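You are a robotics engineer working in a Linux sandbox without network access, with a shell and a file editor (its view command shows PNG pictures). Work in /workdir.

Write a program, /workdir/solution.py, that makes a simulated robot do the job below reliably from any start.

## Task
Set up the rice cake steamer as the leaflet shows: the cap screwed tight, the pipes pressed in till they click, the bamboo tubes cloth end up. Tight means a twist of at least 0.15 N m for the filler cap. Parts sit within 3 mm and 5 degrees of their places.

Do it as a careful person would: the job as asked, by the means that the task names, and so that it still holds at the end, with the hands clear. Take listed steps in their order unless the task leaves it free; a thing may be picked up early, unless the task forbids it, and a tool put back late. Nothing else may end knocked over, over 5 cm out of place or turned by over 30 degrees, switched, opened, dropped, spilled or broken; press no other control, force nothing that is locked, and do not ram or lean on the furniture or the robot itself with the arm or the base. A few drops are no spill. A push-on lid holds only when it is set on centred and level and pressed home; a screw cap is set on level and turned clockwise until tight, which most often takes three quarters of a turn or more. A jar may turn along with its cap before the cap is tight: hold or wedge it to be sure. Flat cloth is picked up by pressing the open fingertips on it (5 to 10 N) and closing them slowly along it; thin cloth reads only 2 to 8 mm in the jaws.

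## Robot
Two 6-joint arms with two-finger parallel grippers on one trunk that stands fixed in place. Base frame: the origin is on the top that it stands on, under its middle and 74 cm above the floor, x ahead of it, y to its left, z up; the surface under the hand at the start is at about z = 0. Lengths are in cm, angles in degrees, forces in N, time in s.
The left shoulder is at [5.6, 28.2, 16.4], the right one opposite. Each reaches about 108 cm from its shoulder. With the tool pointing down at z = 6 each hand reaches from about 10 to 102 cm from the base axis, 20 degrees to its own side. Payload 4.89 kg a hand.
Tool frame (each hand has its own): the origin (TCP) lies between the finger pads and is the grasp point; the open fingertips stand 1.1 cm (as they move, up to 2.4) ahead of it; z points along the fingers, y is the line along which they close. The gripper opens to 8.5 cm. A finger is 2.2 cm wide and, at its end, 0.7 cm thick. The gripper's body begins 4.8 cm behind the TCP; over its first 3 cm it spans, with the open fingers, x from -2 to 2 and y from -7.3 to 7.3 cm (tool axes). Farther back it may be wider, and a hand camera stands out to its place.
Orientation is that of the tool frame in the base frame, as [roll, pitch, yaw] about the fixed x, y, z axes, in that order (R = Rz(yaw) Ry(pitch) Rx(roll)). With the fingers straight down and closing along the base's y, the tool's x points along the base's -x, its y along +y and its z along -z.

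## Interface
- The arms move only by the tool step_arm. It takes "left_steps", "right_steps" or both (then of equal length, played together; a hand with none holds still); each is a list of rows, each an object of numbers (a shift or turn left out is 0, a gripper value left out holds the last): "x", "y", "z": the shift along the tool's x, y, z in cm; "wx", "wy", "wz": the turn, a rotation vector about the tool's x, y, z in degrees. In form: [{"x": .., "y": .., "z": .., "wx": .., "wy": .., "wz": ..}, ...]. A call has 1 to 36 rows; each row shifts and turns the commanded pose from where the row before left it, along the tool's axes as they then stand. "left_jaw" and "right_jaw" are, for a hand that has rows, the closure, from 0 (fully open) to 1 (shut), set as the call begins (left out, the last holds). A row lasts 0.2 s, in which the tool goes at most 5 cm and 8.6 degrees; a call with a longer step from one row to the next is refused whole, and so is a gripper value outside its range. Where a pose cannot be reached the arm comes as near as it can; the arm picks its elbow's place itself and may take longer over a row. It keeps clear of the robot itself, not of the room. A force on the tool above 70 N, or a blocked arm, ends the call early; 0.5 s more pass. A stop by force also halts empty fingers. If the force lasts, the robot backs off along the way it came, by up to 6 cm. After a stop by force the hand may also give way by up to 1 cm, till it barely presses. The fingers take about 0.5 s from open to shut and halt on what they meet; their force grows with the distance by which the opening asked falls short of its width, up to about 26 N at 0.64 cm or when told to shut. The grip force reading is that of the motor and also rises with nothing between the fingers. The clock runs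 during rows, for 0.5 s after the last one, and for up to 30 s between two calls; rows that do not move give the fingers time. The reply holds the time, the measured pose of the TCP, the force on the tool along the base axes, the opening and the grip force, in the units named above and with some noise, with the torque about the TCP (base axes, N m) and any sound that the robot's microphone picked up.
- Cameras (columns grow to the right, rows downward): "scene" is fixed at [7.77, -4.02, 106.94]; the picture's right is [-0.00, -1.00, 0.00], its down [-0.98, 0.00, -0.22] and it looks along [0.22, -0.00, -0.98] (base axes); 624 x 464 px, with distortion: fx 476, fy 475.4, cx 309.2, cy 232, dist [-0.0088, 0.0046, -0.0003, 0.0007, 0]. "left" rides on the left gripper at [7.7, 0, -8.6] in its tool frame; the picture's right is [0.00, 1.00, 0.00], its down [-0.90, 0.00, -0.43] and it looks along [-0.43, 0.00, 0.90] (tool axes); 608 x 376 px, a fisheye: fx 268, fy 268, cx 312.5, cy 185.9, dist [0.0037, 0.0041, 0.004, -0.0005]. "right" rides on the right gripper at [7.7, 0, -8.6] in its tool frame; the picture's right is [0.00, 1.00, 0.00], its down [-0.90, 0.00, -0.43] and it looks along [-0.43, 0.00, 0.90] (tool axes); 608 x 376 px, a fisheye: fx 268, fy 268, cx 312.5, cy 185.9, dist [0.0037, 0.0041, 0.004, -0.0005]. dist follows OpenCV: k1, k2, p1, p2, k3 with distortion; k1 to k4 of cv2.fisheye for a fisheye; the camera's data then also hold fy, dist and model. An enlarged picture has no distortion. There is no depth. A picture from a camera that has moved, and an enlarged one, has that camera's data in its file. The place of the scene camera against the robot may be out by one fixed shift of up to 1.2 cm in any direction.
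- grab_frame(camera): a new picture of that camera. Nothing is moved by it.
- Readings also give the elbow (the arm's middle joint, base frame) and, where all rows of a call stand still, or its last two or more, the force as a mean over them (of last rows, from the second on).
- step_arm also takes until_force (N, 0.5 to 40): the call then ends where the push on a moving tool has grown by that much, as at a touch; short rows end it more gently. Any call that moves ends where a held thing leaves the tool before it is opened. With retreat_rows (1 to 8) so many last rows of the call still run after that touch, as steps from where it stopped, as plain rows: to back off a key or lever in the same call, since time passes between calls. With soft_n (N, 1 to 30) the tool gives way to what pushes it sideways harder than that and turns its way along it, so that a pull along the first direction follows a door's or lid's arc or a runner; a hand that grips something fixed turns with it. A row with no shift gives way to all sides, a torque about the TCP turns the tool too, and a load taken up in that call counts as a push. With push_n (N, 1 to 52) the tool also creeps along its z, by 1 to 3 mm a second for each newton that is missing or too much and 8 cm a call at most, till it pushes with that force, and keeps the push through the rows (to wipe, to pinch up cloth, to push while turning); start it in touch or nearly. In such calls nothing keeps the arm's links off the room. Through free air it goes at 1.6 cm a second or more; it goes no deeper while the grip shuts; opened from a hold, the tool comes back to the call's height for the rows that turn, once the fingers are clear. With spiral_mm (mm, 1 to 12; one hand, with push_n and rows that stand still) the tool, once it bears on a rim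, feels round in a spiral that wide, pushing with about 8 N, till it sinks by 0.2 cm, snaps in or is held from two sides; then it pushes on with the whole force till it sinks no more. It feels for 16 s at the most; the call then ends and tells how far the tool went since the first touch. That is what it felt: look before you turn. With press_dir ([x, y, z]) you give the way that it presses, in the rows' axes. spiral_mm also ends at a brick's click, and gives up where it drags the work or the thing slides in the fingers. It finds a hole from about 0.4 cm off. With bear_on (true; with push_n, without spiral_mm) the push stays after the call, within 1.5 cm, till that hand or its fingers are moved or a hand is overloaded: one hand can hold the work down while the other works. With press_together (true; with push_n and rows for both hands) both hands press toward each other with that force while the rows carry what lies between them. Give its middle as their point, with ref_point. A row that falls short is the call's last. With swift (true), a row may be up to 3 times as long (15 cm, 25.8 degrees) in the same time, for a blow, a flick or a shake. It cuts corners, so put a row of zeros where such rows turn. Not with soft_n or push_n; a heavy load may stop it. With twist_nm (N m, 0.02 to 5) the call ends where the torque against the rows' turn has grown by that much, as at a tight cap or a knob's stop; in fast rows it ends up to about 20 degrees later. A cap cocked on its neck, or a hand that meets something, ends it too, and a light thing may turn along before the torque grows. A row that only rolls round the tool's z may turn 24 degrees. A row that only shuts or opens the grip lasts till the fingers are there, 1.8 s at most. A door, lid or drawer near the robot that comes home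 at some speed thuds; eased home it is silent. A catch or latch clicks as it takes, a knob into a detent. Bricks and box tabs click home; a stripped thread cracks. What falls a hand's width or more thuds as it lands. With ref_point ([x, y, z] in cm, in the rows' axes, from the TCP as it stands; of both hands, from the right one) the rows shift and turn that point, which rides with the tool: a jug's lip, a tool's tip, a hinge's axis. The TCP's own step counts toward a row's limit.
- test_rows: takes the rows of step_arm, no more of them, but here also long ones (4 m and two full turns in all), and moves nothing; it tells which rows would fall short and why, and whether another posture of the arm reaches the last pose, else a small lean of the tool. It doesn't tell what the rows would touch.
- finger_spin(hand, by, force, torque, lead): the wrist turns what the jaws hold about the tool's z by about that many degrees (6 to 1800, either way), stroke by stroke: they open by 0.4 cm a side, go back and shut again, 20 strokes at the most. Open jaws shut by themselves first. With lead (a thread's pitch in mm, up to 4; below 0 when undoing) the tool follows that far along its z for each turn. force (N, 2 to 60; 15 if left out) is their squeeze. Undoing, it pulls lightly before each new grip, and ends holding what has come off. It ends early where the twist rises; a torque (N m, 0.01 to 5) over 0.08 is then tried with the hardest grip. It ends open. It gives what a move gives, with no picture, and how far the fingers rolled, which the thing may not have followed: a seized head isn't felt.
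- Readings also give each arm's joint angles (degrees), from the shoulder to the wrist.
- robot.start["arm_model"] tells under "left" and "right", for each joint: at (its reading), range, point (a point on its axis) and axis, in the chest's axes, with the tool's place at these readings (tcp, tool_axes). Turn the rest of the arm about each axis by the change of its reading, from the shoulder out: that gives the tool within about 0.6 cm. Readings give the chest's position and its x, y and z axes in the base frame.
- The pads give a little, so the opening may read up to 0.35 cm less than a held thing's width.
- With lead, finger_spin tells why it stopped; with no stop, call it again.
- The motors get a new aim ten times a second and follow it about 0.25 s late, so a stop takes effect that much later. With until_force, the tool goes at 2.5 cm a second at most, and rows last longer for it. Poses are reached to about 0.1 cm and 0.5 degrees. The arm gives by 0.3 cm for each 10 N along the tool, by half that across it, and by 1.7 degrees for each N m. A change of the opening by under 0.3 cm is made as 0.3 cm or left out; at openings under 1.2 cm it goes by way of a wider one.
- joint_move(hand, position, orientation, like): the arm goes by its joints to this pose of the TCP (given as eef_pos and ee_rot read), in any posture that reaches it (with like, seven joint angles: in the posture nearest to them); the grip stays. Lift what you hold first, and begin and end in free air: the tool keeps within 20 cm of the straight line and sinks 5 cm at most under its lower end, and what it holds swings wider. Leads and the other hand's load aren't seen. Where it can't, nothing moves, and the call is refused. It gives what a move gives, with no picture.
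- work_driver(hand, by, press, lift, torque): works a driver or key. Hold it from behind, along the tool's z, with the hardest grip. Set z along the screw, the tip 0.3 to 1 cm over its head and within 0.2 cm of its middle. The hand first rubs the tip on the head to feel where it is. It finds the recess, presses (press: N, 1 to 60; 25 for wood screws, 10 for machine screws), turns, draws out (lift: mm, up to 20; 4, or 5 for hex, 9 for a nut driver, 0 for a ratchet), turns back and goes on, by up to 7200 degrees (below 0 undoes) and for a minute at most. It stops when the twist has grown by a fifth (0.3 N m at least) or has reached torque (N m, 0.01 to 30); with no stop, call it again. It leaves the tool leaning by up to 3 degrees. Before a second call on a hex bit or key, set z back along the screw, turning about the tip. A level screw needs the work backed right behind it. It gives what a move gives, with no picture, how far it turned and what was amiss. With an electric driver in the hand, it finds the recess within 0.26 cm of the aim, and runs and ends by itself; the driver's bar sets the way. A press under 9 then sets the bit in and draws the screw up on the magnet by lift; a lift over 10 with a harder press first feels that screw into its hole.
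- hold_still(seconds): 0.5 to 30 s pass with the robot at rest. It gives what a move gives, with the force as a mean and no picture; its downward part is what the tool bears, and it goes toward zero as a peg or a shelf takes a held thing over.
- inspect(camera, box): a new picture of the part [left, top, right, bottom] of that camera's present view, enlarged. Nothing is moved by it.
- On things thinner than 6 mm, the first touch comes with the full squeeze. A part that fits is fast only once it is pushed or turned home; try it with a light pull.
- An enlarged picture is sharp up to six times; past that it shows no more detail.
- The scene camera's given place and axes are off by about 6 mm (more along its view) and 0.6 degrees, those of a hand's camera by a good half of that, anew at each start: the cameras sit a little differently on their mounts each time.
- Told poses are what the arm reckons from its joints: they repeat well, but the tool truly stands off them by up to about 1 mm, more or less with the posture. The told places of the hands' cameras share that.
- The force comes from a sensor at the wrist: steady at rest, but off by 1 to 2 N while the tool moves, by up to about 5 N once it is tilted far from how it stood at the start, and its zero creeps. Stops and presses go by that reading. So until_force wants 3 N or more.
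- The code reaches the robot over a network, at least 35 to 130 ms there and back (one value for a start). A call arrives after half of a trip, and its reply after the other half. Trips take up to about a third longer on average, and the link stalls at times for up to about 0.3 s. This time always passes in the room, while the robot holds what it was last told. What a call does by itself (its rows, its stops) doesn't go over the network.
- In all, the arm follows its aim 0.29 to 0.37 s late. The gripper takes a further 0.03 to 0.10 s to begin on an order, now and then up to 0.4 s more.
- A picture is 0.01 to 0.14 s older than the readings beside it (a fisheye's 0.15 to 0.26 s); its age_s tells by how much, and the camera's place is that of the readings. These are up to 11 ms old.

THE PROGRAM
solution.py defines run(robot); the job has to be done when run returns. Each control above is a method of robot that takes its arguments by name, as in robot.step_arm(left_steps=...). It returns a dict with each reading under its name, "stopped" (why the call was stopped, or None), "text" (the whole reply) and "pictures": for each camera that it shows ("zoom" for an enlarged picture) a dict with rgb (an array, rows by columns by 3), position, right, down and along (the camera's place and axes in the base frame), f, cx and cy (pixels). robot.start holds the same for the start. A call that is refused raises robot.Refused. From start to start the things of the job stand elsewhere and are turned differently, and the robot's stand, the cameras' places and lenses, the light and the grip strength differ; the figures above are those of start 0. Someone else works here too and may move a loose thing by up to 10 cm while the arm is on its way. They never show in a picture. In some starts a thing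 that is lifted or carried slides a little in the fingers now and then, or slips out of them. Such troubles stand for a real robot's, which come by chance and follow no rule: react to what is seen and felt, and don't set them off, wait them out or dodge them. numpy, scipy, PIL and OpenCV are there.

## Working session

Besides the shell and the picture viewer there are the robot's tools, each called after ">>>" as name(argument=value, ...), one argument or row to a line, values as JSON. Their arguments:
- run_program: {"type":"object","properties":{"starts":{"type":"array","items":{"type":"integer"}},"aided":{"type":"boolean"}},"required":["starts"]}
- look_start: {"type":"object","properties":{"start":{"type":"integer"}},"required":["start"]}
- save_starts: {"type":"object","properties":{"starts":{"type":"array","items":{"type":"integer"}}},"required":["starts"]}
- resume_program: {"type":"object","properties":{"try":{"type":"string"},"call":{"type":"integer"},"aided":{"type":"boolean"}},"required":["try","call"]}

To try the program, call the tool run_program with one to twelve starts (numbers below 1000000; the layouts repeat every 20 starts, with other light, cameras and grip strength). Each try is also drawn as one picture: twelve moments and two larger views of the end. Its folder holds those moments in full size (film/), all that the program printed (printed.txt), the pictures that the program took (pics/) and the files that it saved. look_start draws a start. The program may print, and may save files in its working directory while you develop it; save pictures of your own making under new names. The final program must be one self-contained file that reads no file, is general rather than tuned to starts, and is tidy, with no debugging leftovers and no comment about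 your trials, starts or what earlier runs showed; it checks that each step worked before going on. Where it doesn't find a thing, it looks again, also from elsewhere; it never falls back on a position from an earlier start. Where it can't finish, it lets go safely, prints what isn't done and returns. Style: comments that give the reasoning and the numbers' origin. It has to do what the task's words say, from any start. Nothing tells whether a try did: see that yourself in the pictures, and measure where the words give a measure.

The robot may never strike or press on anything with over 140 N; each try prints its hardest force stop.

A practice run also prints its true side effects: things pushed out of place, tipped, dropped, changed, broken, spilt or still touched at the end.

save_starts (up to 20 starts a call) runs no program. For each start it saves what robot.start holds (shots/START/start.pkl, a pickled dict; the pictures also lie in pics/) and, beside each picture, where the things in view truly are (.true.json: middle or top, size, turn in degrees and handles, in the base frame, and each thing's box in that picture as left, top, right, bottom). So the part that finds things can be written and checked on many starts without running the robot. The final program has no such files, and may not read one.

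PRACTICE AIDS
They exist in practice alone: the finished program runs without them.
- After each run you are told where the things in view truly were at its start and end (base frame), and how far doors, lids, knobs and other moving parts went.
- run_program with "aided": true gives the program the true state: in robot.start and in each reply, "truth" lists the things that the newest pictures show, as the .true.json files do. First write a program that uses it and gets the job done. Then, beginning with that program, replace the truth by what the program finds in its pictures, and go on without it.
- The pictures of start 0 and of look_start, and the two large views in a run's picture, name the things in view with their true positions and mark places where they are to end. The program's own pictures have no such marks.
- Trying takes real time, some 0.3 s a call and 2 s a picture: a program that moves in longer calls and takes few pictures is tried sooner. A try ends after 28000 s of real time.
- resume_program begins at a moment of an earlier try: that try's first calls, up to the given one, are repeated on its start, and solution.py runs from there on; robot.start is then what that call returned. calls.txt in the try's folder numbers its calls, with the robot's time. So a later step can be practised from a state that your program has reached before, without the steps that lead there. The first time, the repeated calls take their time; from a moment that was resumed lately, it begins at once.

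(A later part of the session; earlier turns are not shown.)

```bash
cd /workdir && ls && cat mk.sh && wc -l p1_vision.py p2_kit.py p3_robot.py devtail.py && cat p1_vision.py
```

```text
__pycache__
anom.py
base_lib.py
col.py
data.py
dev.py
devtail.py
dl.py
dv.py
ex1.py
ex2.py
ex3.py
ex4.py
ex5.py
ex6.py
ex7.py
geo.py
geo2.py
geo3.py
m0.npy
mk.sh
mont.py
mounts.pkl
old
p1_vision.py
p2_kit.py
p3_robot.py
pics
runs
shots
solution.py
st.py
start0
t.py
t_fall.py
t_find.py
view
vis.py
#!/bin/bash
cd /workdir; cat p1_vision.py p2_kit.py p3_robot.py devtail.py "$@" > solution.py; python3 -c "import ast;ast.parse(open('solution.py').read())" && python3 -m pyflakes solution.py 2>/dev/null | head
  331 p1_vision.py
  129 p2_kit.py
  579 p3_robot.py
   67 devtail.py
 1106 total
import cv2
import numpy as np
from scipy import ndimage
from scipy.optimize import least_squares
from scipy.spatial.transform import Rotation

UP = np.array([0.0, 0.0, 1.0])
LEVEL = np.eye(3)


def turn(degrees):
    """The matrix of a rotation vector."""
    return Rotation.from_rotvec(degrees, degrees=True).as_matrix()


def turn_between(start, end):
    """The rotation vector that takes one orientation to another, in the first one's axes."""
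    return Rotation.from_matrix(start.T @ end).as_rotvec(degrees=True)


def swing(a, b):
    """The least rotation that lays the unit vector a along b."""
    axis = np.cross(a, b)
    sine = np.linalg.norm(axis)
    return turn(axis / max(sine, 1e-9) * np.degrees(np.arctan2(sine, a @ b)))


def heading(degrees):
    """The level unit vector that points this way."""
    return turn(degrees * UP)[:, 0]


def bearing(vector):
    return np.degrees(np.arctan2(vector[1], vector[0]))


def wrap(degrees, period=360):
    return (degrees + period / 2) % period - period / 2


def at_height(point, z):
    return np.array([point[0], point[1], z], float)


def apart(a, b):
    """The distance between two points as seen from above."""
    return np.hypot(a[0] - b[0], a[1] - b[1])


def grid(reach, step):
    """Level shifts that cover a disc."""
    line = np.arange(-round(reach / step), round(reach / step) + 1) * step
    shifts = np.array([(x, y, 0) for x in line for y in line])
    return shifts[np.linalg.norm(shifts, axis=1) <= reach + step / 2]


# ---------------------------------------------------------------------------------------------
# Shapes. Everything in the kit is round, so a list of (radius, height) corners describes it.

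class Shape:
    """A turned piece. Each corner of its outside and its bore draws a rim in a picture, unless it
    is listed as plain; marks are rims that only colour draws."""

    def __init__(self, outer, bore=(), marks=(), plain=()):
        self.outer = np.array(outer, float)
        self.bore = np.array(bore, float).reshape(-1, 2)
        self.rims = [corner for corner in [*outer, *bore, *marks] if corner not in plain]
        self.radius = self.outer[:, 0].max()
        self.height = self.outer[-1, 1]

    def contains(self, pts):
        """Which points lie in the material; a thin skin is spared so no edge hides itself."""
        r, z = np.hypot(pts[..., 0], pts[..., 1]), pts[..., 2]
        inside = r < np.interp(z, self.outer[:, 1], self.outer[:, 0], left=0, right=0) - 0.015
        if len(self.bore):
            inside &= r > np.interp(z, self.bore[:, 1], self.bore[:, 0], left=-1, right=-1) + 0.015
        return inside

    def edges(self, eye):
        """Points and tangents of the rims, and of the walls' outlines as seen from the eye."""
        pts, tangents = [], []
        for r, z in self.rims:
            a = np.linspace(0, 2 * np.pi, int(np.clip(36 * r, 28, 110)), endpoint=False)
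            pts.append(np.c_[r * np.cos(a), r * np.sin(a), np.full_like(a, z)])
            tangents.append(np.c_[-np.sin(a), np.cos(a), 0 * a])
        away = np.hypot(eye[0], eye[1])
        for (r, z0), (r1, z1) in zip(self.outer, self.outer[1:]):
            if r == r1 and z1 - z0 > 0.5 and away > 2 * r:
                z = np.arange(z0 + 0.1, z1 - 0.05, max(0.17, (z1 - z0) / 16))
                for side in (-1, 1):
                    foot = r * heading(bearing(eye) + side * np.degrees(np.arccos(r / away)))
                    pts.append(foot + z[:, None] * UP)
                    tangents.append(np.tile(UP, (len(z), 1)))
        return np.vstack(pts), np.vstack(tangents)


class Body:
    """Shapes with parallel axes, each at its offset, placed at p and turned by R."""

    def __init__(self, pieces, p, R=LEVEL):
        self.pieces, self.p, self.R = pieces, np.array(p, float), np.array(R, float)
        self.score = self.evidence = 0.0        # see judge()

    def moved(self, shift=0, R=LEVEL):
        return Body(self.pieces, self.p + shift, R @ self.R)

    def turned(self, R, pivot):
        """Turned about the point of its axis at the height pivot."""
        return self.moved(pivot * (self.R - R @ self.R)[:, 2], R)

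    def point(self, height):
        return self.p + height * self.R[:, 2]

    def tilt(self):
        return np.degrees(np.arccos(np.clip(self.R[2, 2], -1, 1)))

    def lowest(self):
        r, z = self.pieces[0][0].outer.T
        return self.p[2] + np.min(z * self.R[2, 2] - r * np.hypot(*self.R[:2, 2]))

    def contains(self, pts):
        local = (pts - self.p) @ self.R
        return np.any([shape.contains(local - offset) for shape, offset in self.pieces], 0)

    def edges(self, eye):
        local = (eye - self.p) @ self.R
        found = [(*shape.edges(local - offset), offset) for shape, offset in self.pieces]
        pts = np.vstack([pts + offset for pts, _, offset in found])
        return pts @ self.R.T + self.p, np.vstack([t for _, t, _ in found]) @ self.R.T


class Gripper:
    """The room that a gripper takes up, a little generously; it hides what lies behind it."""

    def __init__(self, p, R, width):
        self.p, self.R, self.width = p, R, width

    def contains(self, pts):
        x, y, z = np.moveaxis((pts - self.p) @ self.R, -1, 0)
        x, y = np.abs(x), np.abs(y) - self.width / 2
        # The pads are 2.2 wide and reach from 1.4 behind the TCP to 2.4 ahead of it; behind them
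        # the linkage widens toward the body, which begins 4.8 back.
        pads = (x < 1.15) & (z < 2.4) & (y > 0) & (y < 0.8)
        links = (x < np.where(z > -1.2, 1.2, 2.1)) & (z < 1.7) & (y > 0) & (y < 2.2 - 0.45 * z)
        fingers = pads | links
        return (z > -16) & (fingers | (z < -4.5) & (x < 3) & (y < 7.5 - self.width / 2))


# ---------------------------------------------------------------------------------------------
# Pictures

class View:
    """A picture of a hand camera, with the things that may stand in the line of sight."""

    SIGHT_STEPS = np.geomspace(0.08, 25, 60)

    def __init__(self, picture, mount, screens=()):
        self.rgb, self.f = picture['rgb'], picture['f']
        self.centre = np.array([picture['cx'], picture['cy']])
        self.fisheye = picture['dist'] if picture.get('model') == 'fisheye' else None
        self.told_eye = np.array(picture['position'], float)
        self.told_axes = np.array([picture[k] for k in ('right', 'down', 'along')], float)
        self.screens, self.tensors = list(screens), {}
        self.set_mount(mount)

    def set_mount(self, mount):
        """Corrects the told pose by a shift and a turn, both in the camera's own axes."""
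        self.eye = self.told_eye + mount[:3] @ self.told_axes
        self.axes = turn(mount[3:]) @ self.told_axes

    def project(self, pts):
        v = (pts - self.eye) @ self.axes.T
        if self.fisheye is None:
            return self.centre + self.f * v[..., :2] / np.maximum(v[..., 2:], 1e-3)
        r = np.maximum(np.linalg.norm(v[..., :2], axis=-1, keepdims=True), 1e-9)
        angle = np.minimum(np.arctan2(r, v[..., 2:]), 1.6)
        angle = angle * (1 + sum(k * angle ** (2 * i + 2) for i, k in enumerate(self.fisheye)))
        return self.centre + self.f * angle * v[..., :2] / r

    def scale(self, point):
        """Pixels to a centimetre at this point."""
        ray = point - self.eye
        return self.f / max(ray @ self.axes[2] if self.fisheye is None else np.linalg.norm(ray), 1)

    def shows(self, pts, screens=()):
        """Which points are in the picture with nothing known in front of them."""
        uv = self.project(pts)
        seen = ((uv > 3) & (uv < np.array(self.rgb.shape[1::-1]) - 4)).all(-1)
        rays = self.eye - pts
        length = np.linalg.norm(rays, axis=-1, keepdims=True)
        steps = np.minimum(self.SIGHT_STEPS, length - 1) / length
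        sight = pts[:, None] + rays[:, None] * steps[..., None]
        for screen in [*screens, *self.screens]:
            seen &= ~screen.contains(sight).any(1)
        return seen

    def outline(self, body):
        """The body's edges that this picture should show."""
        pts, tangents = body.edges(self.eye)
        seen = self.shows(pts, [body])
        return pts[seen], tangents[seen]

    @staticmethod
    def sample(image, uv):
        flat = uv.reshape(-1, 2).astype(np.float32)
        rows = np.resize(flat, (len(flat) // 1024 + 1, 1024, 2))     # remap takes no long lists
        values = cv2.remap(image, rows, None, cv2.INTER_LINEAR, borderValue=0)
        return values.reshape(-1, 3)[:len(flat)].reshape(*uv.shape[:-1], 3)

    def colours(self, pts):
        """Log colours: a shadow adds the same to all three, so their differences are the hue."""
        return np.log(self.sample(self.rgb.astype(np.float32), self.project(pts)) + 10)

    def contrast(self, uv, normal, blur):
        """How much the picture changes along these normals and across them. Taken from the log
        of all three colours, it is the same in light and shade and for either sign."""
        blur = round(max(blur, 0.8) * 2) / 2
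        if blur not in self.tensors:
            image = np.log(cv2.GaussianBlur(self.rgb.astype(np.float32), (0, 0), blur) + 20)
            gx, gy = (cv2.Sobel(image, cv2.CV_32F, *k, scale=blur / 8) for k in ((1, 0), (0, 1)))
            self.tensors[blur] = np.dstack([g.mean(2) for g in (gx * gx, gx * gy, gy * gy)])
        xx, xy, yy = np.moveaxis(self.sample(self.tensors[blur], uv), -1, 0)
        nx, ny = normal[..., 0], normal[..., 1]
        along = xx * nx * nx + 2 * xy * nx * ny + yy * ny * ny
        return np.sqrt(np.maximum(along, 0)), np.sqrt(np.maximum(xx + yy - along, 0))

    def normals(self, pts, tangents):
        uv = self.project(pts)
        step = self.project(pts + 0.01 * tangents) - uv
        return uv, step[..., ::-1] * [1, -1] / (np.linalg.norm(step, axis=-1, keepdims=True) + 1e-12)

    def support(self, pts, tangents, slack):
        """Near 1 where the picture has edges within slack of these, near 0 for chance."""
        blur = slack * self.scale(pts.reshape(-1, 3).mean(0))
        along, across = self.contrast(*self.normals(pts, tangents), blur)
        return ((along - across) / (along + across + FAINT)).mean(-1)

    def nearest_edges(self, pts, tangents, reach):
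        """For each point the best edge within reach across it: pixel, normal and weight."""
        uv, normal = self.normals(pts, tangents)
        span = max(reach * self.scale(pts.mean(0)), 1.5)
        s = np.linspace(-span, span, 21)
        along, across = self.contrast(uv[:, None] + s[:, None] * normal[:, None],
                                      normal[:, None], span / 5)
        strength = np.maximum(along - across, 0)
        peaks = (along[:, 1:-1] >= along[:, :-2]) & (along[:, 1:-1] > along[:, 2:])
        merit = peaks * np.sqrt(strength[:, 1:-1]) * np.exp(-(s[1:-1] / span) ** 2)
        i, k = np.arange(len(uv)), merit.argmax(1) + 1
        low, top, high = along[i, k - 1], along[i, k], along[i, k + 1]
        between = np.clip(0.5 * (low - high) / (low - 2 * top + high - 1e-9), -0.5, 0.5)
        weight = (merit.max(1) > 0) * strength[i, k] / (strength[i, k] + FAINT)
        return uv + (s[k] + between * (s[1] - s[0]))[:, None] * normal, normal, weight


FAINT = 0.02        # contrast of a step of 5 %, a few times the cameras' grain
CHANCE = 0.2        # support that a body finds in a cluttered picture where it is not
FEW_POINTS = 25     # with fewer edge points in sight, a picture says nothing about a body


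def judge(body, support, points):
    """The score tells whether a body is there. Rival poses are weighed by their evidence, as a
    mean alone would favour one that hides its weak edges behind the fingers."""
    body.score = support if points >= FEW_POINTS else 0.0
    body.evidence = (body.score - CHANCE) * max(points, FEW_POINTS)
    return body


def borne_out(view, body):
    """The body, judged at exactly its pose."""
    pts, tangents = view.outline(body)
    return judge(body.moved(), view.support(pts, tangents, 0.03) if len(pts) else 0, len(pts))


def best(bodies):
    return max(bodies, key=lambda body: body.evidence)


def search(view, bodies, shifts, slack):
    """The best of these bodies at the best of these shifts."""
    found = [judge(bodies[0].moved(), 0, 1e6)]
    for body in bodies:
        pts, tangents = view.outline(body)
        if len(pts) >= FEW_POINTS:
            every = len(pts) // 200 + 1
            scores = view.support(pts[::every] + shifts[:, None], tangents[::every], slack)
            found.append(judge(body.moved(shifts[scores.argmax()]), scores.max(), len(pts)))
    return best(found)


def fit(views, body, play, axes=LEVEL, pivot=0.0, seeds=None, mount_play=None):
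    """Draws a body onto the edges in the views. play is how far it may be expected to shift
    along the three axes and turn about them, at the height pivot. Seeds are first guesses, one
    to a view. With mount_play the camera's mount is found too. Returns body and mount."""
    play = np.r_[play, np.zeros(6) if mount_play is None else mount_play]
    free, centre = play > 0, body.point(pivot)

    def unpack(x):
        full = np.zeros(12)
        full[free] = x * play[free]
        if mount_play is not None:
            for view in views:
                view.set_mount(full[6:])
        return axes @ full[:3], turn(axes @ full[3:6]), full[6:]

    def posed(x):
        shift, R, _ = unpack(x)
        return body.moved(shift + (R - LEVEL) @ (body.p - centre), R)

    def misses(x, matches):
        # An edge is good to 0.02 cm; as neighbours err alike, a picture counts as 40 points.
        shift, R, _ = unpack(x)
        out = [x]
        for view, arms, uv, normal, weight in matches:
            miss = ((view.project(arms @ R.T + centre + shift) - uv) * normal).sum(1)
            miss /= 0.02 * view.scale(centre)
            robust = np.sign(miss) * 1.5 * np.sqrt(np.log1p((miss / 1.5) ** 2))
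            out.append(robust * weight * np.sqrt(40 / len(miss)))
        return np.concatenate(out)

    x = np.zeros(free.sum())
    guesses = seeds or [body] * len(views)
    for reach in (0.2, 0.14, 0.1, 0.07):
        matches = []
        for view, guess in zip(views, guesses):
            pts, tangents = view.outline(guess)
            if len(pts) >= FEW_POINTS:
                arms = (pts - guess.p) @ guess.R @ body.R.T + body.p - centre
                matches.append((view, arms, *view.nearest_edges(pts, tangents, reach)))
        x = least_squares(misses, x, args=(matches,), xtol=1e-4, ftol=1e-4).x
        guesses = [posed(x)] * len(views)
    return borne_out(views[0], posed(x)), unpack(x)[2]
```

```bash
cd /workdir && cat p2_kit.py
```

```text
# ---------------------------------------------------------------------------------------------
# The kit, as measured from close pictures.

LID_Z, NECK_Z, SOCKET_Z, SOCKET_RING = 8.6, 10.9, 9.7, 6.0
LID = Shape([(9.0, 0), (9.0, 0.3), (9.15, 7.8), (8.73, LID_Z)], plain=[(9.0, 0), (9.0, 0.3)])
NECK = Shape([(1.59, LID_Z), (1.59, 10.8)], [(1.27, LID_Z), (1.27, 10.8)], plain=[(1.27, LID_Z)])
SOCKET = Shape([(1.1, LID_Z), (1.1, SOCKET_Z)], [(0.65, LID_Z), (0.72, SOCKET_Z)],
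               plain=[(0.65, LID_Z)])
CENTRE = np.zeros(3)
SOCKETS = [SOCKET_RING * heading(a) for a in (0, 120, 240)]
BARE_BOILER = [(LID, CENTRE), (NECK, CENTRE)] + [(SOCKET, offset) for offset in SOCKETS]
TRAY_Z = 0.4


class Kind:
    """A kind of part. Heights on the part count from its foot.
    hue: ranges of log(red/green) and log(blue/green) of its coloured stretch, which lies at mark;
    grip: the height of the TCP on it, and width: what the jaws then read;
    entry, seat: the z of its foot where it meets the boiler's side of the joint, and when home;
    lying: its tilt when it lies on its side."""

    def __init__(self, name, shape, hue, mark, grip, width, entry, seat, lying):
        self.name, self.shape, self.hue, self.mark = name, shape, np.array(hue), mark
        self.grip, self.width, self.entry, self.seat, self.lying = grip, width, entry, seat, lying

    def body(self, p, R=LEVEL):
        return Body([(self.shape, CENTRE)], p, R)

    def resting(self, place, R):
        """The part turned by R, resting at the height of this place with its mark over it."""
        body = self.body(CENTRE, R)
        return body.moved(place - at_height(body.point(self.mark), body.lowest()))

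    def fallen(self):
        """The ways in which it may have come to rest: standing, leaning on a rim, or lying."""
        leans = [16 * heading(a) for a in range(0, 360, 45)]
        leans += [self.lying * heading(a) for a in range(0, 360, 10)]
        return [LEVEL] + [turn(lean) for lean in leans]

    def coloured(self, colours):
        hue = colours[..., [0, 2]] - colours[..., [1]]
        return ((hue > self.hue[:, 0]) & (hue < self.hue[:, 1])).all(-1)


# Each grip has the fingertips just clear of a flange or the table, for the longest hold.
SIEVE = Kind('sieve', Shape([(1.0, 0), (1.2, 0.22), (1.2, 1.999), (1.54, 2.0), (1.54, 2.2),
                             (0.6, 2.201), (0.6, 3.3), (0.5, 3.4)], plain=[(1.0, 0), (1.2, 1.999)]),
             hue=[(-0.17, 0.2), (-0.22, 0.2)], mark=2.2, grip=4.75, width=1.2,
             entry=NECK_Z, seat=8.9, lying=80)
CAP = Kind('cap', Shape([(2.05, 0), (2.05, 2.75), (1.97, 3.35)]),
           hue=[(0.45, 3), (-0.4, 0.4)], mark=2.4, grip=2.9, width=4.05,
           entry=12.3, seat=9.9, lying=90)
PIPE = Kind('pipe', Shape([(0.6, 0), (0.6, 1.1), (1.43, 1.101), (1.43, 1.5), (0.85, 1.501),
                           (0.85, 4.9), (0.66, 5.1)], marks=[(0.49, 5.1)], plain=[(0.6, 0), (0.6, 1.1)]),
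            hue=[(0.15, 0.9), (-3, -0.55)], mark=2.4, grip=4.1, width=1.7,
            entry=SOCKET_Z, seat=8.6, lying=100)
TUBE = Kind('tube', Shape([(1.35, 0), (1.35, 5.7), (1.57, 5.9), (1.57, 10.8), (1.35, 11.0),
                           (1.35, 11.95)], [(0.92, 0), (0.92, 12.0)], plain=[(0.92, 0), (1.35, 5.7)]),
            hue=[(0.08, 1.2), (0.12, 1.5)], mark=8.7, grip=9.5, width=3.1,
            entry=13.7, seat=10.1, lying=90)
KINDS = (SIEVE, CAP, PIPE, TUBE)


# ---------------------------------------------------------------------------------------------
# Finding things

TABLE = np.moveaxis(np.mgrid[4:62:0.3, -70:70:0.3, 2.5:3][..., 0], 0, -1)   # at the parts' height


def patches(view, kind):
    """Directions from the eye in which a patch of this kind's colour stands out from what is
    round it, the most striking first."""
    colours = view.colours(TABLE)
    around = cv2.medianBlur((colours * 45).astype(np.uint8), 27) / 45
    change = colours - around
    shade = change.mean(-1)
    striking = np.linalg.norm(change - shade[..., None], axis=-1) + 0.15 * np.maximum(shade, 0)
    weight = ndimage.gaussian_filter(np.minimum(striking, 0.2) * kind.coloured(colours), 3)
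    peaks = (weight == ndimage.maximum_filter(weight, 9)) & (weight > 0.015)
    return TABLE[peaks][np.argsort(-weight[peaks])] - view.eye


def ranked(found):
    """The likeliest first, and only one to a place."""
    found = sorted(found, key=lambda body: -body.score)
    middles = [body.point(body.pieces[0][0].height / 2) for body in found]
    return [b for i, b in enumerate(found) if all(apart(middles[i], m) > 2 for m in middles[:i])]


def guesses(view, kind, turns=(LEVEL,)):
    """Poses at which parts of this kind, turned in one of these ways, may rest."""
    found = []
    resting = [kind.resting(TRAY_Z * UP, R) for R in turns]
    for ray in patches(view, kind)[:40]:
        marks = [body.point(kind.mark) - view.eye for body in resting]
        bodies = [body.moved(ray * mark[2] / ray[2] - mark) for body, mark in zip(resting, marks)]
        found.append(search(view, bodies, grid(1.6, 0.2), 0.15))
    return ranked(found)


def pin_down(view, guess, reach):
    """A part near the guess and turned as it is, fitted in a close picture."""
    rough = search(view, [guess], grid(reach, 0.12), 0.1)
    return fit([view], rough, (0.3, 0.3, 0.08, 0.5, 0.5, 1))[0]


def pin_down_fallen(view, guess, reach):
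    """The same for a part whose height and direction are only roughly known."""
    middle = guess.pieces[0][0].height / 2
    tips = [turn(guess.R @ tip) for tip in grid(9, 3)]
    rough = search(view, [guess.turned(R, middle) for R in tips], grid(reach, 0.12), 0.1)
    return fit([view], rough, (0.3, 0.3, 0.3, 4, 4, 4), pivot=middle)[0]


def pin_down_boiler(view, guess, reach, turns):
    """The boiler near the guess, shifted by up to reach and turned by one of the turns."""
    rough = search(view, [guess.moved(R=turn(a * UP)) for a in turns], grid(reach, 0.15), 0.1)
    return fit([view], rough, (0.3, 0.3, 0.1, 0.2, 0.2, 1.5), pivot=LID_Z)[0]


def bare_spot(view, near):
    """A plain stretch of table or tray, a hand wide, as close as may be to this place."""
    colours = ndimage.gaussian_filter(view.colours(TABLE), (1, 1, 0))
    edges = np.linalg.norm(np.gradient(colours, axis=(0, 1)), axis=(0, -1))
    cost = ndimage.maximum_filter(edges, 45) + 0.002 * np.linalg.norm(TABLE - near, axis=-1)
    cost[(colours.max(-1) < 3.5) | (np.linalg.norm(TABLE - near, axis=-1) > 22)] = np.inf
    return at_height(TABLE[np.unravel_index(cost.argmin(), cost.shape)], TRAY_Z)
```

```bash
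cd /workdir && cat p3_robot.py | head -330
```

```text
# ---------------------------------------------------------------------------------------------
# The arms

class Trouble(Exception):
    """A try went wrong; a fresh look and another try may mend it."""


DOWN = np.diag([-1.0, 1.0, -1.0])       # fingers down, closing along y, camera toward the robot
FINGERTIPS = 2.4                        # how far they reach past the TCP at the most
WIDE = 8.5                              # the jaws' full opening
STILL = [{}] * 2                        # the arm trails its aim, and a picture is 0.26 s old


def down(yaw):
    return turn(yaw * UP) @ DOWN


class Arm:
    """One arm with its camera and what it holds."""

    def __init__(self, robot, side, rest, lookouts):
        self.robot, self.side, self.rest, self.lookouts = robot, side, rest, lookouts
        self.mount = np.zeros(6)
        self.kind = self.grasp = None           # the held part's kind, and its pose in the tool
        self.sounds = ''
        self.read(robot.start)
        self.lens = robot.start['pictures'][side]
        self.lens_tool = self.p, self.R

    def call(self, control, **arguments):
        try:
            return getattr(self.robot, control)(**arguments)
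        except self.robot.Refused as refusal:
            raise Trouble(f'{control} was refused ({refusal})') from refusal

    def read(self, reply):
        side = self.side
        self.p = np.array(reply[side + '_eef_pos'], float)
        self.R = Rotation.from_euler('xyz', reply[side + '_ee_rot'], degrees=True).as_matrix()
        self.width, self.twist = reply[side + '_width'], reply[side + '_moment'][2]
        self.stopped = reply['stopped']
        self.sounds += str(reply.get('heard') or '')

    # -- moving

    def step(self, rows, opening=None, **options):
        """Plays rows, 36 to a call, and notices when the held part is gone."""
        if opening is not None:
            options[self.side + '_jaw'] = float(np.clip(1 - opening / WIDE, 0, 1))
        for first in range(0, len(rows), 36):
            options[self.side + '_steps'] = rows[first:first + 36]
            self.read(self.call('step_arm', **options))
            if self.stopped:
                break
        if self.kind and self.width < self.kind.width - 0.7:
            name, self.kind = self.kind.name, None
            raise Trouble(f'the {name} slipped out of the fingers')

    def rows_through(self, poses, pace):
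        """Rows along straight lines. The angles are blended, not the shortest turn taken, so that
        the wrist never passes through its back, where its joint ends."""
        rows, p, R = [], self.p, self.R
        for goal, facing in poses:
            start, end = Rotation.from_matrix([R @ DOWN, facing @ DOWN]).as_euler('xyz', True)
            count = int(max(np.linalg.norm(goal - p) / pace, np.abs(end - start).sum() / 8)) + 1
            shift = (goal - p) / count
            for angles in np.linspace(start, end, count + 1)[1:]:
                after = Rotation.from_euler('xyz', angles, degrees=True).as_matrix() @ DOWN
                values = map(float, [*R.T @ shift, *turn_between(R, after)])
                rows.append(dict(zip(('x', 'y', 'z', 'wx', 'wy', 'wz'), values)))
                R = after
            p = goal
        return rows

    def go(self, *poses, opening=None, pace=3.0):
        """Moves through free air, and makes sure that it arrived."""
        goal, facing = poses[-1]
        for _ in range(2):
            self.step(self.rows_through(poses, pace) + STILL, opening)
            if self.stopped:
                self.step(STILL)
                break
            if max(np.linalg.norm(self.p - goal) / 0.5,
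                   np.linalg.norm(turn_between(self.R, facing)) / 3) < 1:
                return
            poses = poses[-1:]
        raise Trouble(f'the {self.side} hand fell short of {np.round(goal)}')

    def go_exactly(self, p, R):
        """Poses are reached to about 0.1 cm and half a degree. What that leaves over at the held
        part's foot is read and made up for by shifts alone, as each turn brings a new error."""
        self.descend(p, R)
        foot = self.grasp.p if self.kind else CENTRE
        for _ in range(3):
            left_over = p + R @ foot - self.p - self.R @ foot
            if apart(left_over, CENTRE) < 0.05:
                return
            self.go((self.p + 0.7 * left_over * [1, 1, 0], self.R))

    def feel(self, p, R, force, pace=0.45):
        """Moves to a pose unless it meets something; tells whether it did."""
        self.step(self.rows_through([(p, R)], pace), until_force=force)
        met = bool(self.stopped)
        self.step(STILL)
        return met

    def descend(self, p, R):
        """Moves where the way should be free, but things are near."""
        if self.feel(p, R, 6):
            raise Trouble(f'something was in the way of the {self.side} hand')

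    def held_back(self):
        """Whether the held part withstands a pull. It is slow and light: the boiler weighs 8 N."""
        return self.feel(self.p + 0.8 * UP, self.R, 4, pace=0.1)

    def travel(self, p, R, height, opening=None):
        """Up to a safe height, across, and down."""
        height = max(height, p[2])
        rise = (at_height(self.p, max(height, self.p[2])), self.R)
        self.go(rise, (at_height(p, height), R), opening=opening)
        if height > p[2]:
            self.descend(p, R)

    def press(self, force, rows=({},) * 4, **options):
        """Pushes straight down while the rows run."""
        self.step(list(rows), push_n=force, press_dir=(self.R.T @ -UP).tolist(), **options)

    def sink(self, force, lowest):
        """Pushes till the hand goes no deeper, or is lower than any seat would let it."""
        for _ in range(8):
            before = self.p[2]
            self.press(force)
            if before - self.p[2] < 0.06 or self.p[2] < lowest:
                return

    # -- holding

    def jaws(self, opening):
        self.step([{}] * 4, opening)

    def take(self, kind, part):
        self.kind = kind
        self.grasp = kind.body((part.p - self.p) @ self.R, self.R.T @ part.R)

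    def shut_on(self, kind, part):
        self.jaws(0)
        if abs(self.width - kind.width) > 0.35:
            raise Trouble(f'the jaws read {self.width} cm, which is not the {kind.name}')
        self.take(kind, part)
        self.grasp.p[1] = 0                     # the jaws centre it

    def let_go(self):
        self.kind = None
        self.jaws(self.width + 1.4)

    def held(self):
        return self.kind.body(self.p + self.R @ self.grasp.p, self.R @ self.grasp.R)

    def pose_for(self, foot, yaw):
        """The tool pose that has the held part upright with its foot at this point."""
        R = down(yaw)
        R = swing(R @ self.grasp.R[:, 2], UP) @ R
        return foot - R @ self.grasp.p, R

    # -- looking

    def view_of(self, picture):
        return View(picture, self.mount, [Gripper(self.p, self.R, self.width)])

    def frame(self):
        return self.view_of(self.call('grab_frame', camera=self.side)['pictures'][self.side])

    def zoom(self, *bodies, margin):
        """An enlarged picture of the place of these bodies, with a margin in cm."""
        p, R = self.lens_tool
        carried = self.R @ R.T
        lens = {**self.lens, 'position': self.p + carried @ (self.lens['position'] - p),
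                **{k: carried @ self.lens[k] for k in ('right', 'down', 'along')}}
        view = View(lens, self.mount)
        pts = np.vstack([body.edges(view.eye)[0] for body in bodies])
        uv, pad = view.project(pts), margin * view.scale(pts.mean(0))
        size = np.array(view.rgb.shape[1::-1])
        low = np.clip(uv.min(0) - pad, 0, size - 60)
        high = np.clip(uv.max(0) + pad, low + 60, size)
        reply = self.call('inspect', camera=self.side, box=[int(v) for v in (*low, *high)])
        return self.view_of(reply['pictures']['zoom'])


# ---------------------------------------------------------------------------------------------
# The job

SURE = 0.4          # a clear view of a thing scores 0.5 to 0.8, chance 0.35 at the most
LIKELY = 0.3        # enough for a thing that is expected there and half hidden by the fingers
TRIES = 6
CAP_YAW = 85        # from here the wrist has 200 degrees of clockwise travel
HEIGHT_DOUBT = np.linspace(-1.2, 1.2, 7)[:, None] * UP      # of a camera not yet calibrated


class Job:
    def __init__(self, robot):
        # Each arm rests out of the other's way; its lookouts lie high over its side of the table.
        self.left = Arm(robot, 'left', (30, 45, 38), [
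            (33, 22, 36), (35, 38, 31), (30, 6, 34), (42, 22, 38), (24, 25, 31)])
        self.right = Arm(robot, 'right', (30, -48, 38), [
            (33, -35, 36), (35, -20, 33), (30, -48, 33), (42, -35, 38), (24, -35, 33)])
        self.boiler = None
        self.fitted = []            # the pieces that have been put on the boiler
        self.loose = []             # parts last seen standing about
        self.kind = self.offset = None      # the part in work, and where on the lid it belongs;
        self.origin = None          # the tool pose in which it was picked up;
        self.at_joint = False       # whether the hand has it in its joint;
        self.fastened = False       # whether it has been pushed or screwed home there

    def safe_height(self, arm):
        """A TCP height at which fingers and load clear the kit by 2 cm."""
        top = max([TRAY_Z + TUBE.shape.height] + [o[2] + s.height for s, o in self.fitted])
        return top + 2 + max(np.linalg.norm(arm.grasp.p) if arm.kind else 0, FINGERTIPS)

    def visit(self, arm, p, R, opening=None):
        arm.travel(np.array(p, float), R, self.safe_height(arm), opening)

    def park(self, arm):
        self.visit(arm, arm.rest, DOWN, WIDE)

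    # -- the boiler

    def note_boiler(self, found):
        """It stands on the table, so only its place and its turn are kept."""
        R = turn(bearing(found.R[:, 0]) * UP)
        self.boiler = Body(BARE_BOILER + self.fitted, at_height(found.p, 0), R)

    def seated(self, boiler=None):
        """The part in work as it is to sit."""
        boiler = boiler or self.boiler
        return self.kind.body(boiler.p + boiler.R @ at_height(self.offset, self.kind.seat))

    def boiler_view(self, arm, yaw=0, height=21, aside=(0, 0), margin=2):
        """A picture of the whole lid from this height above it, past the fingers."""
        R = down(yaw)
        z = max(LID_Z + height, self.safe_height(arm))
        self.visit(arm, at_height(self.boiler.p + R @ [*aside, 0], z), R, None if arm.kind else WIDE)
        view = arm.zoom(self.boiler, margin=margin)
        view.screens += [arm.held()] if arm.kind else []
        view.screens += [self.seated()] if self.kind else []        # it may be there by now
        return view

    def find_boiler(self, arm):
        """Seeks the lid's rim all over the table, then tries each turn of the three sockets."""
        rim = Body([(Shape([LID.rims[-1]]), CENTRE)], CENTRE)
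        places = TABLE[::2, ::2].reshape(-1, 3) * [1, 1, 0]
        earlier = self.boiler or rim
        for lookout in sorted(arm.lookouts, key=lambda p: abs(p[1])):
            self.visit(arm, at_height(lookout, max(lookout[2], self.safe_height(arm))), DOWN)
            view = arm.frame()
            pts, tangents = rim.edges(view.eye)
            place = places[view.support(pts[::2] + places[:, None], tangents[::2], 0.3).argmax()]
            self.note_boiler(earlier.moved(place - earlier.p))
            view = self.boiler_view(arm, aside=(-4, 0))
            lid = search(view, [rim.moved(place + z) for z in HEIGHT_DOUBT], grid(2.1, 0.15), 0.1)
            found = pin_down_boiler(view, self.boiler.moved(lid.p - place), 0.3, range(-60, 60, 2))
            if found.score > SURE:
                return self.note_boiler(found)
        raise Trouble('the boiler is not to be seen')

    def calibrate(self, arm):
        """The camera sits up to 1 cm off its told place, more than the joints forgive. Seen with
        the wrist turned three ways, the boiler only stays put for the right mount."""
        self.find_boiler(arm)
        views, seeds = [], []
        for yaw, height, aside in ((0, 18, (-4, 0)), (-75, 13, (-4, 3)), (75, 13, (-4, -3))):
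            view = self.boiler_view(arm, yaw, height, aside, margin=1.5)
            rough = search(view, [self.boiler.moved(z) for z in HEIGHT_DOUBT], grid(2.1, 0.15), 0.1)
            views.append(view)
            seeds.append(fit([view], rough, (0.5, 0.5, 0.5, 0.5, 0.5, 2), pivot=LID_Z)[0])
        found, mount = fit(views, self.boiler, (1, 1, 0, 0, 0, 5), seeds=seeds,
                           mount_play=(0.3, 0.3, 0.5, 0.4, 0.4, 0.4))
        if min(borne_out(view, found).score for view in views) < SURE + 0.04:
            raise Trouble('the pictures of the boiler disagree')
        arm.mount = mount
        self.note_boiler(found)

    def survey(self, arm, yaw=0):
        """Looks where the boiler stands now. Only a view of all three sockets tells its turn."""
        for _ in range(2):
            view = self.boiler_view(arm, yaw)
            found = pin_down_boiler(view, self.boiler, 0.9, range(-14, 15, 2))
            if found.score > SURE:
                return self.note_boiler(found)
            self.find_boiler(arm)
        raise Trouble('the boiler cannot be made out')

    # -- picking up

    def find(self, arm, kind):
        """A loose part of this kind. A guess only counts once a close picture bears it out."""
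        for lookout in arm.lookouts:
            self.visit(arm, lookout, DOWN, WIDE)
            view = arm.frame()
            view.screens.append(self.boiler)
            seen = {k: [g for g in guesses(view, k) if apart(g.p, self.boiler.p) > 10] for k in KINDS}
            self.loose = [g for k in KINDS for g in seen[k] if g.score > LIKELY]
            for guess in seen[kind][:5]:
                part = pin_down(arm.zoom(guess, margin=2.5), guess, 1.5)
                if part.score > SURE + 0.05:
                    return part
        raise Trouble(f'no loose {kind.name} is to be seen')

    def room(self, p, R, opening, part):
        """By how much the hand at this pose clears the other things; 1.5 cm is plenty."""
        handles = Body([(Shape([(12.1, 7.3)]), CENTRE)], self.boiler.p)     # on any side
        things = [self.boiler, handles] + [b for b in self.loose if apart(b.p, part.p) > 2]
        pts = np.vstack([thing.edges(p)[0] for thing in things])
        pts = pts[np.hypot(*(pts - part.p)[:, :2].T) > 2.2]
        for margin in (1.5, 1.0, 0.5, 0.1):
            near = pts + margin * np.array([heading(a) for a in range(0, 360, 45)])[:, None]
            camera = (np.abs((near - p) @ R - [7.7, 0, -14]) < [4, 4, 8.5]).all(-1)
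            if not (Gripper(p, R, opening).contains(near) | camera).any():
                return margin
        return 0

    def check_again(self, arm, kind, part):
        view = arm.zoom(part, margin=1.2)
        view.screens.append(self.boiler)
        found = pin_down(view, part, 0.8)
        if found.score < LIKELY:
            raise Trouble(f'the {kind.name} is no longer where it was')
        return found
```

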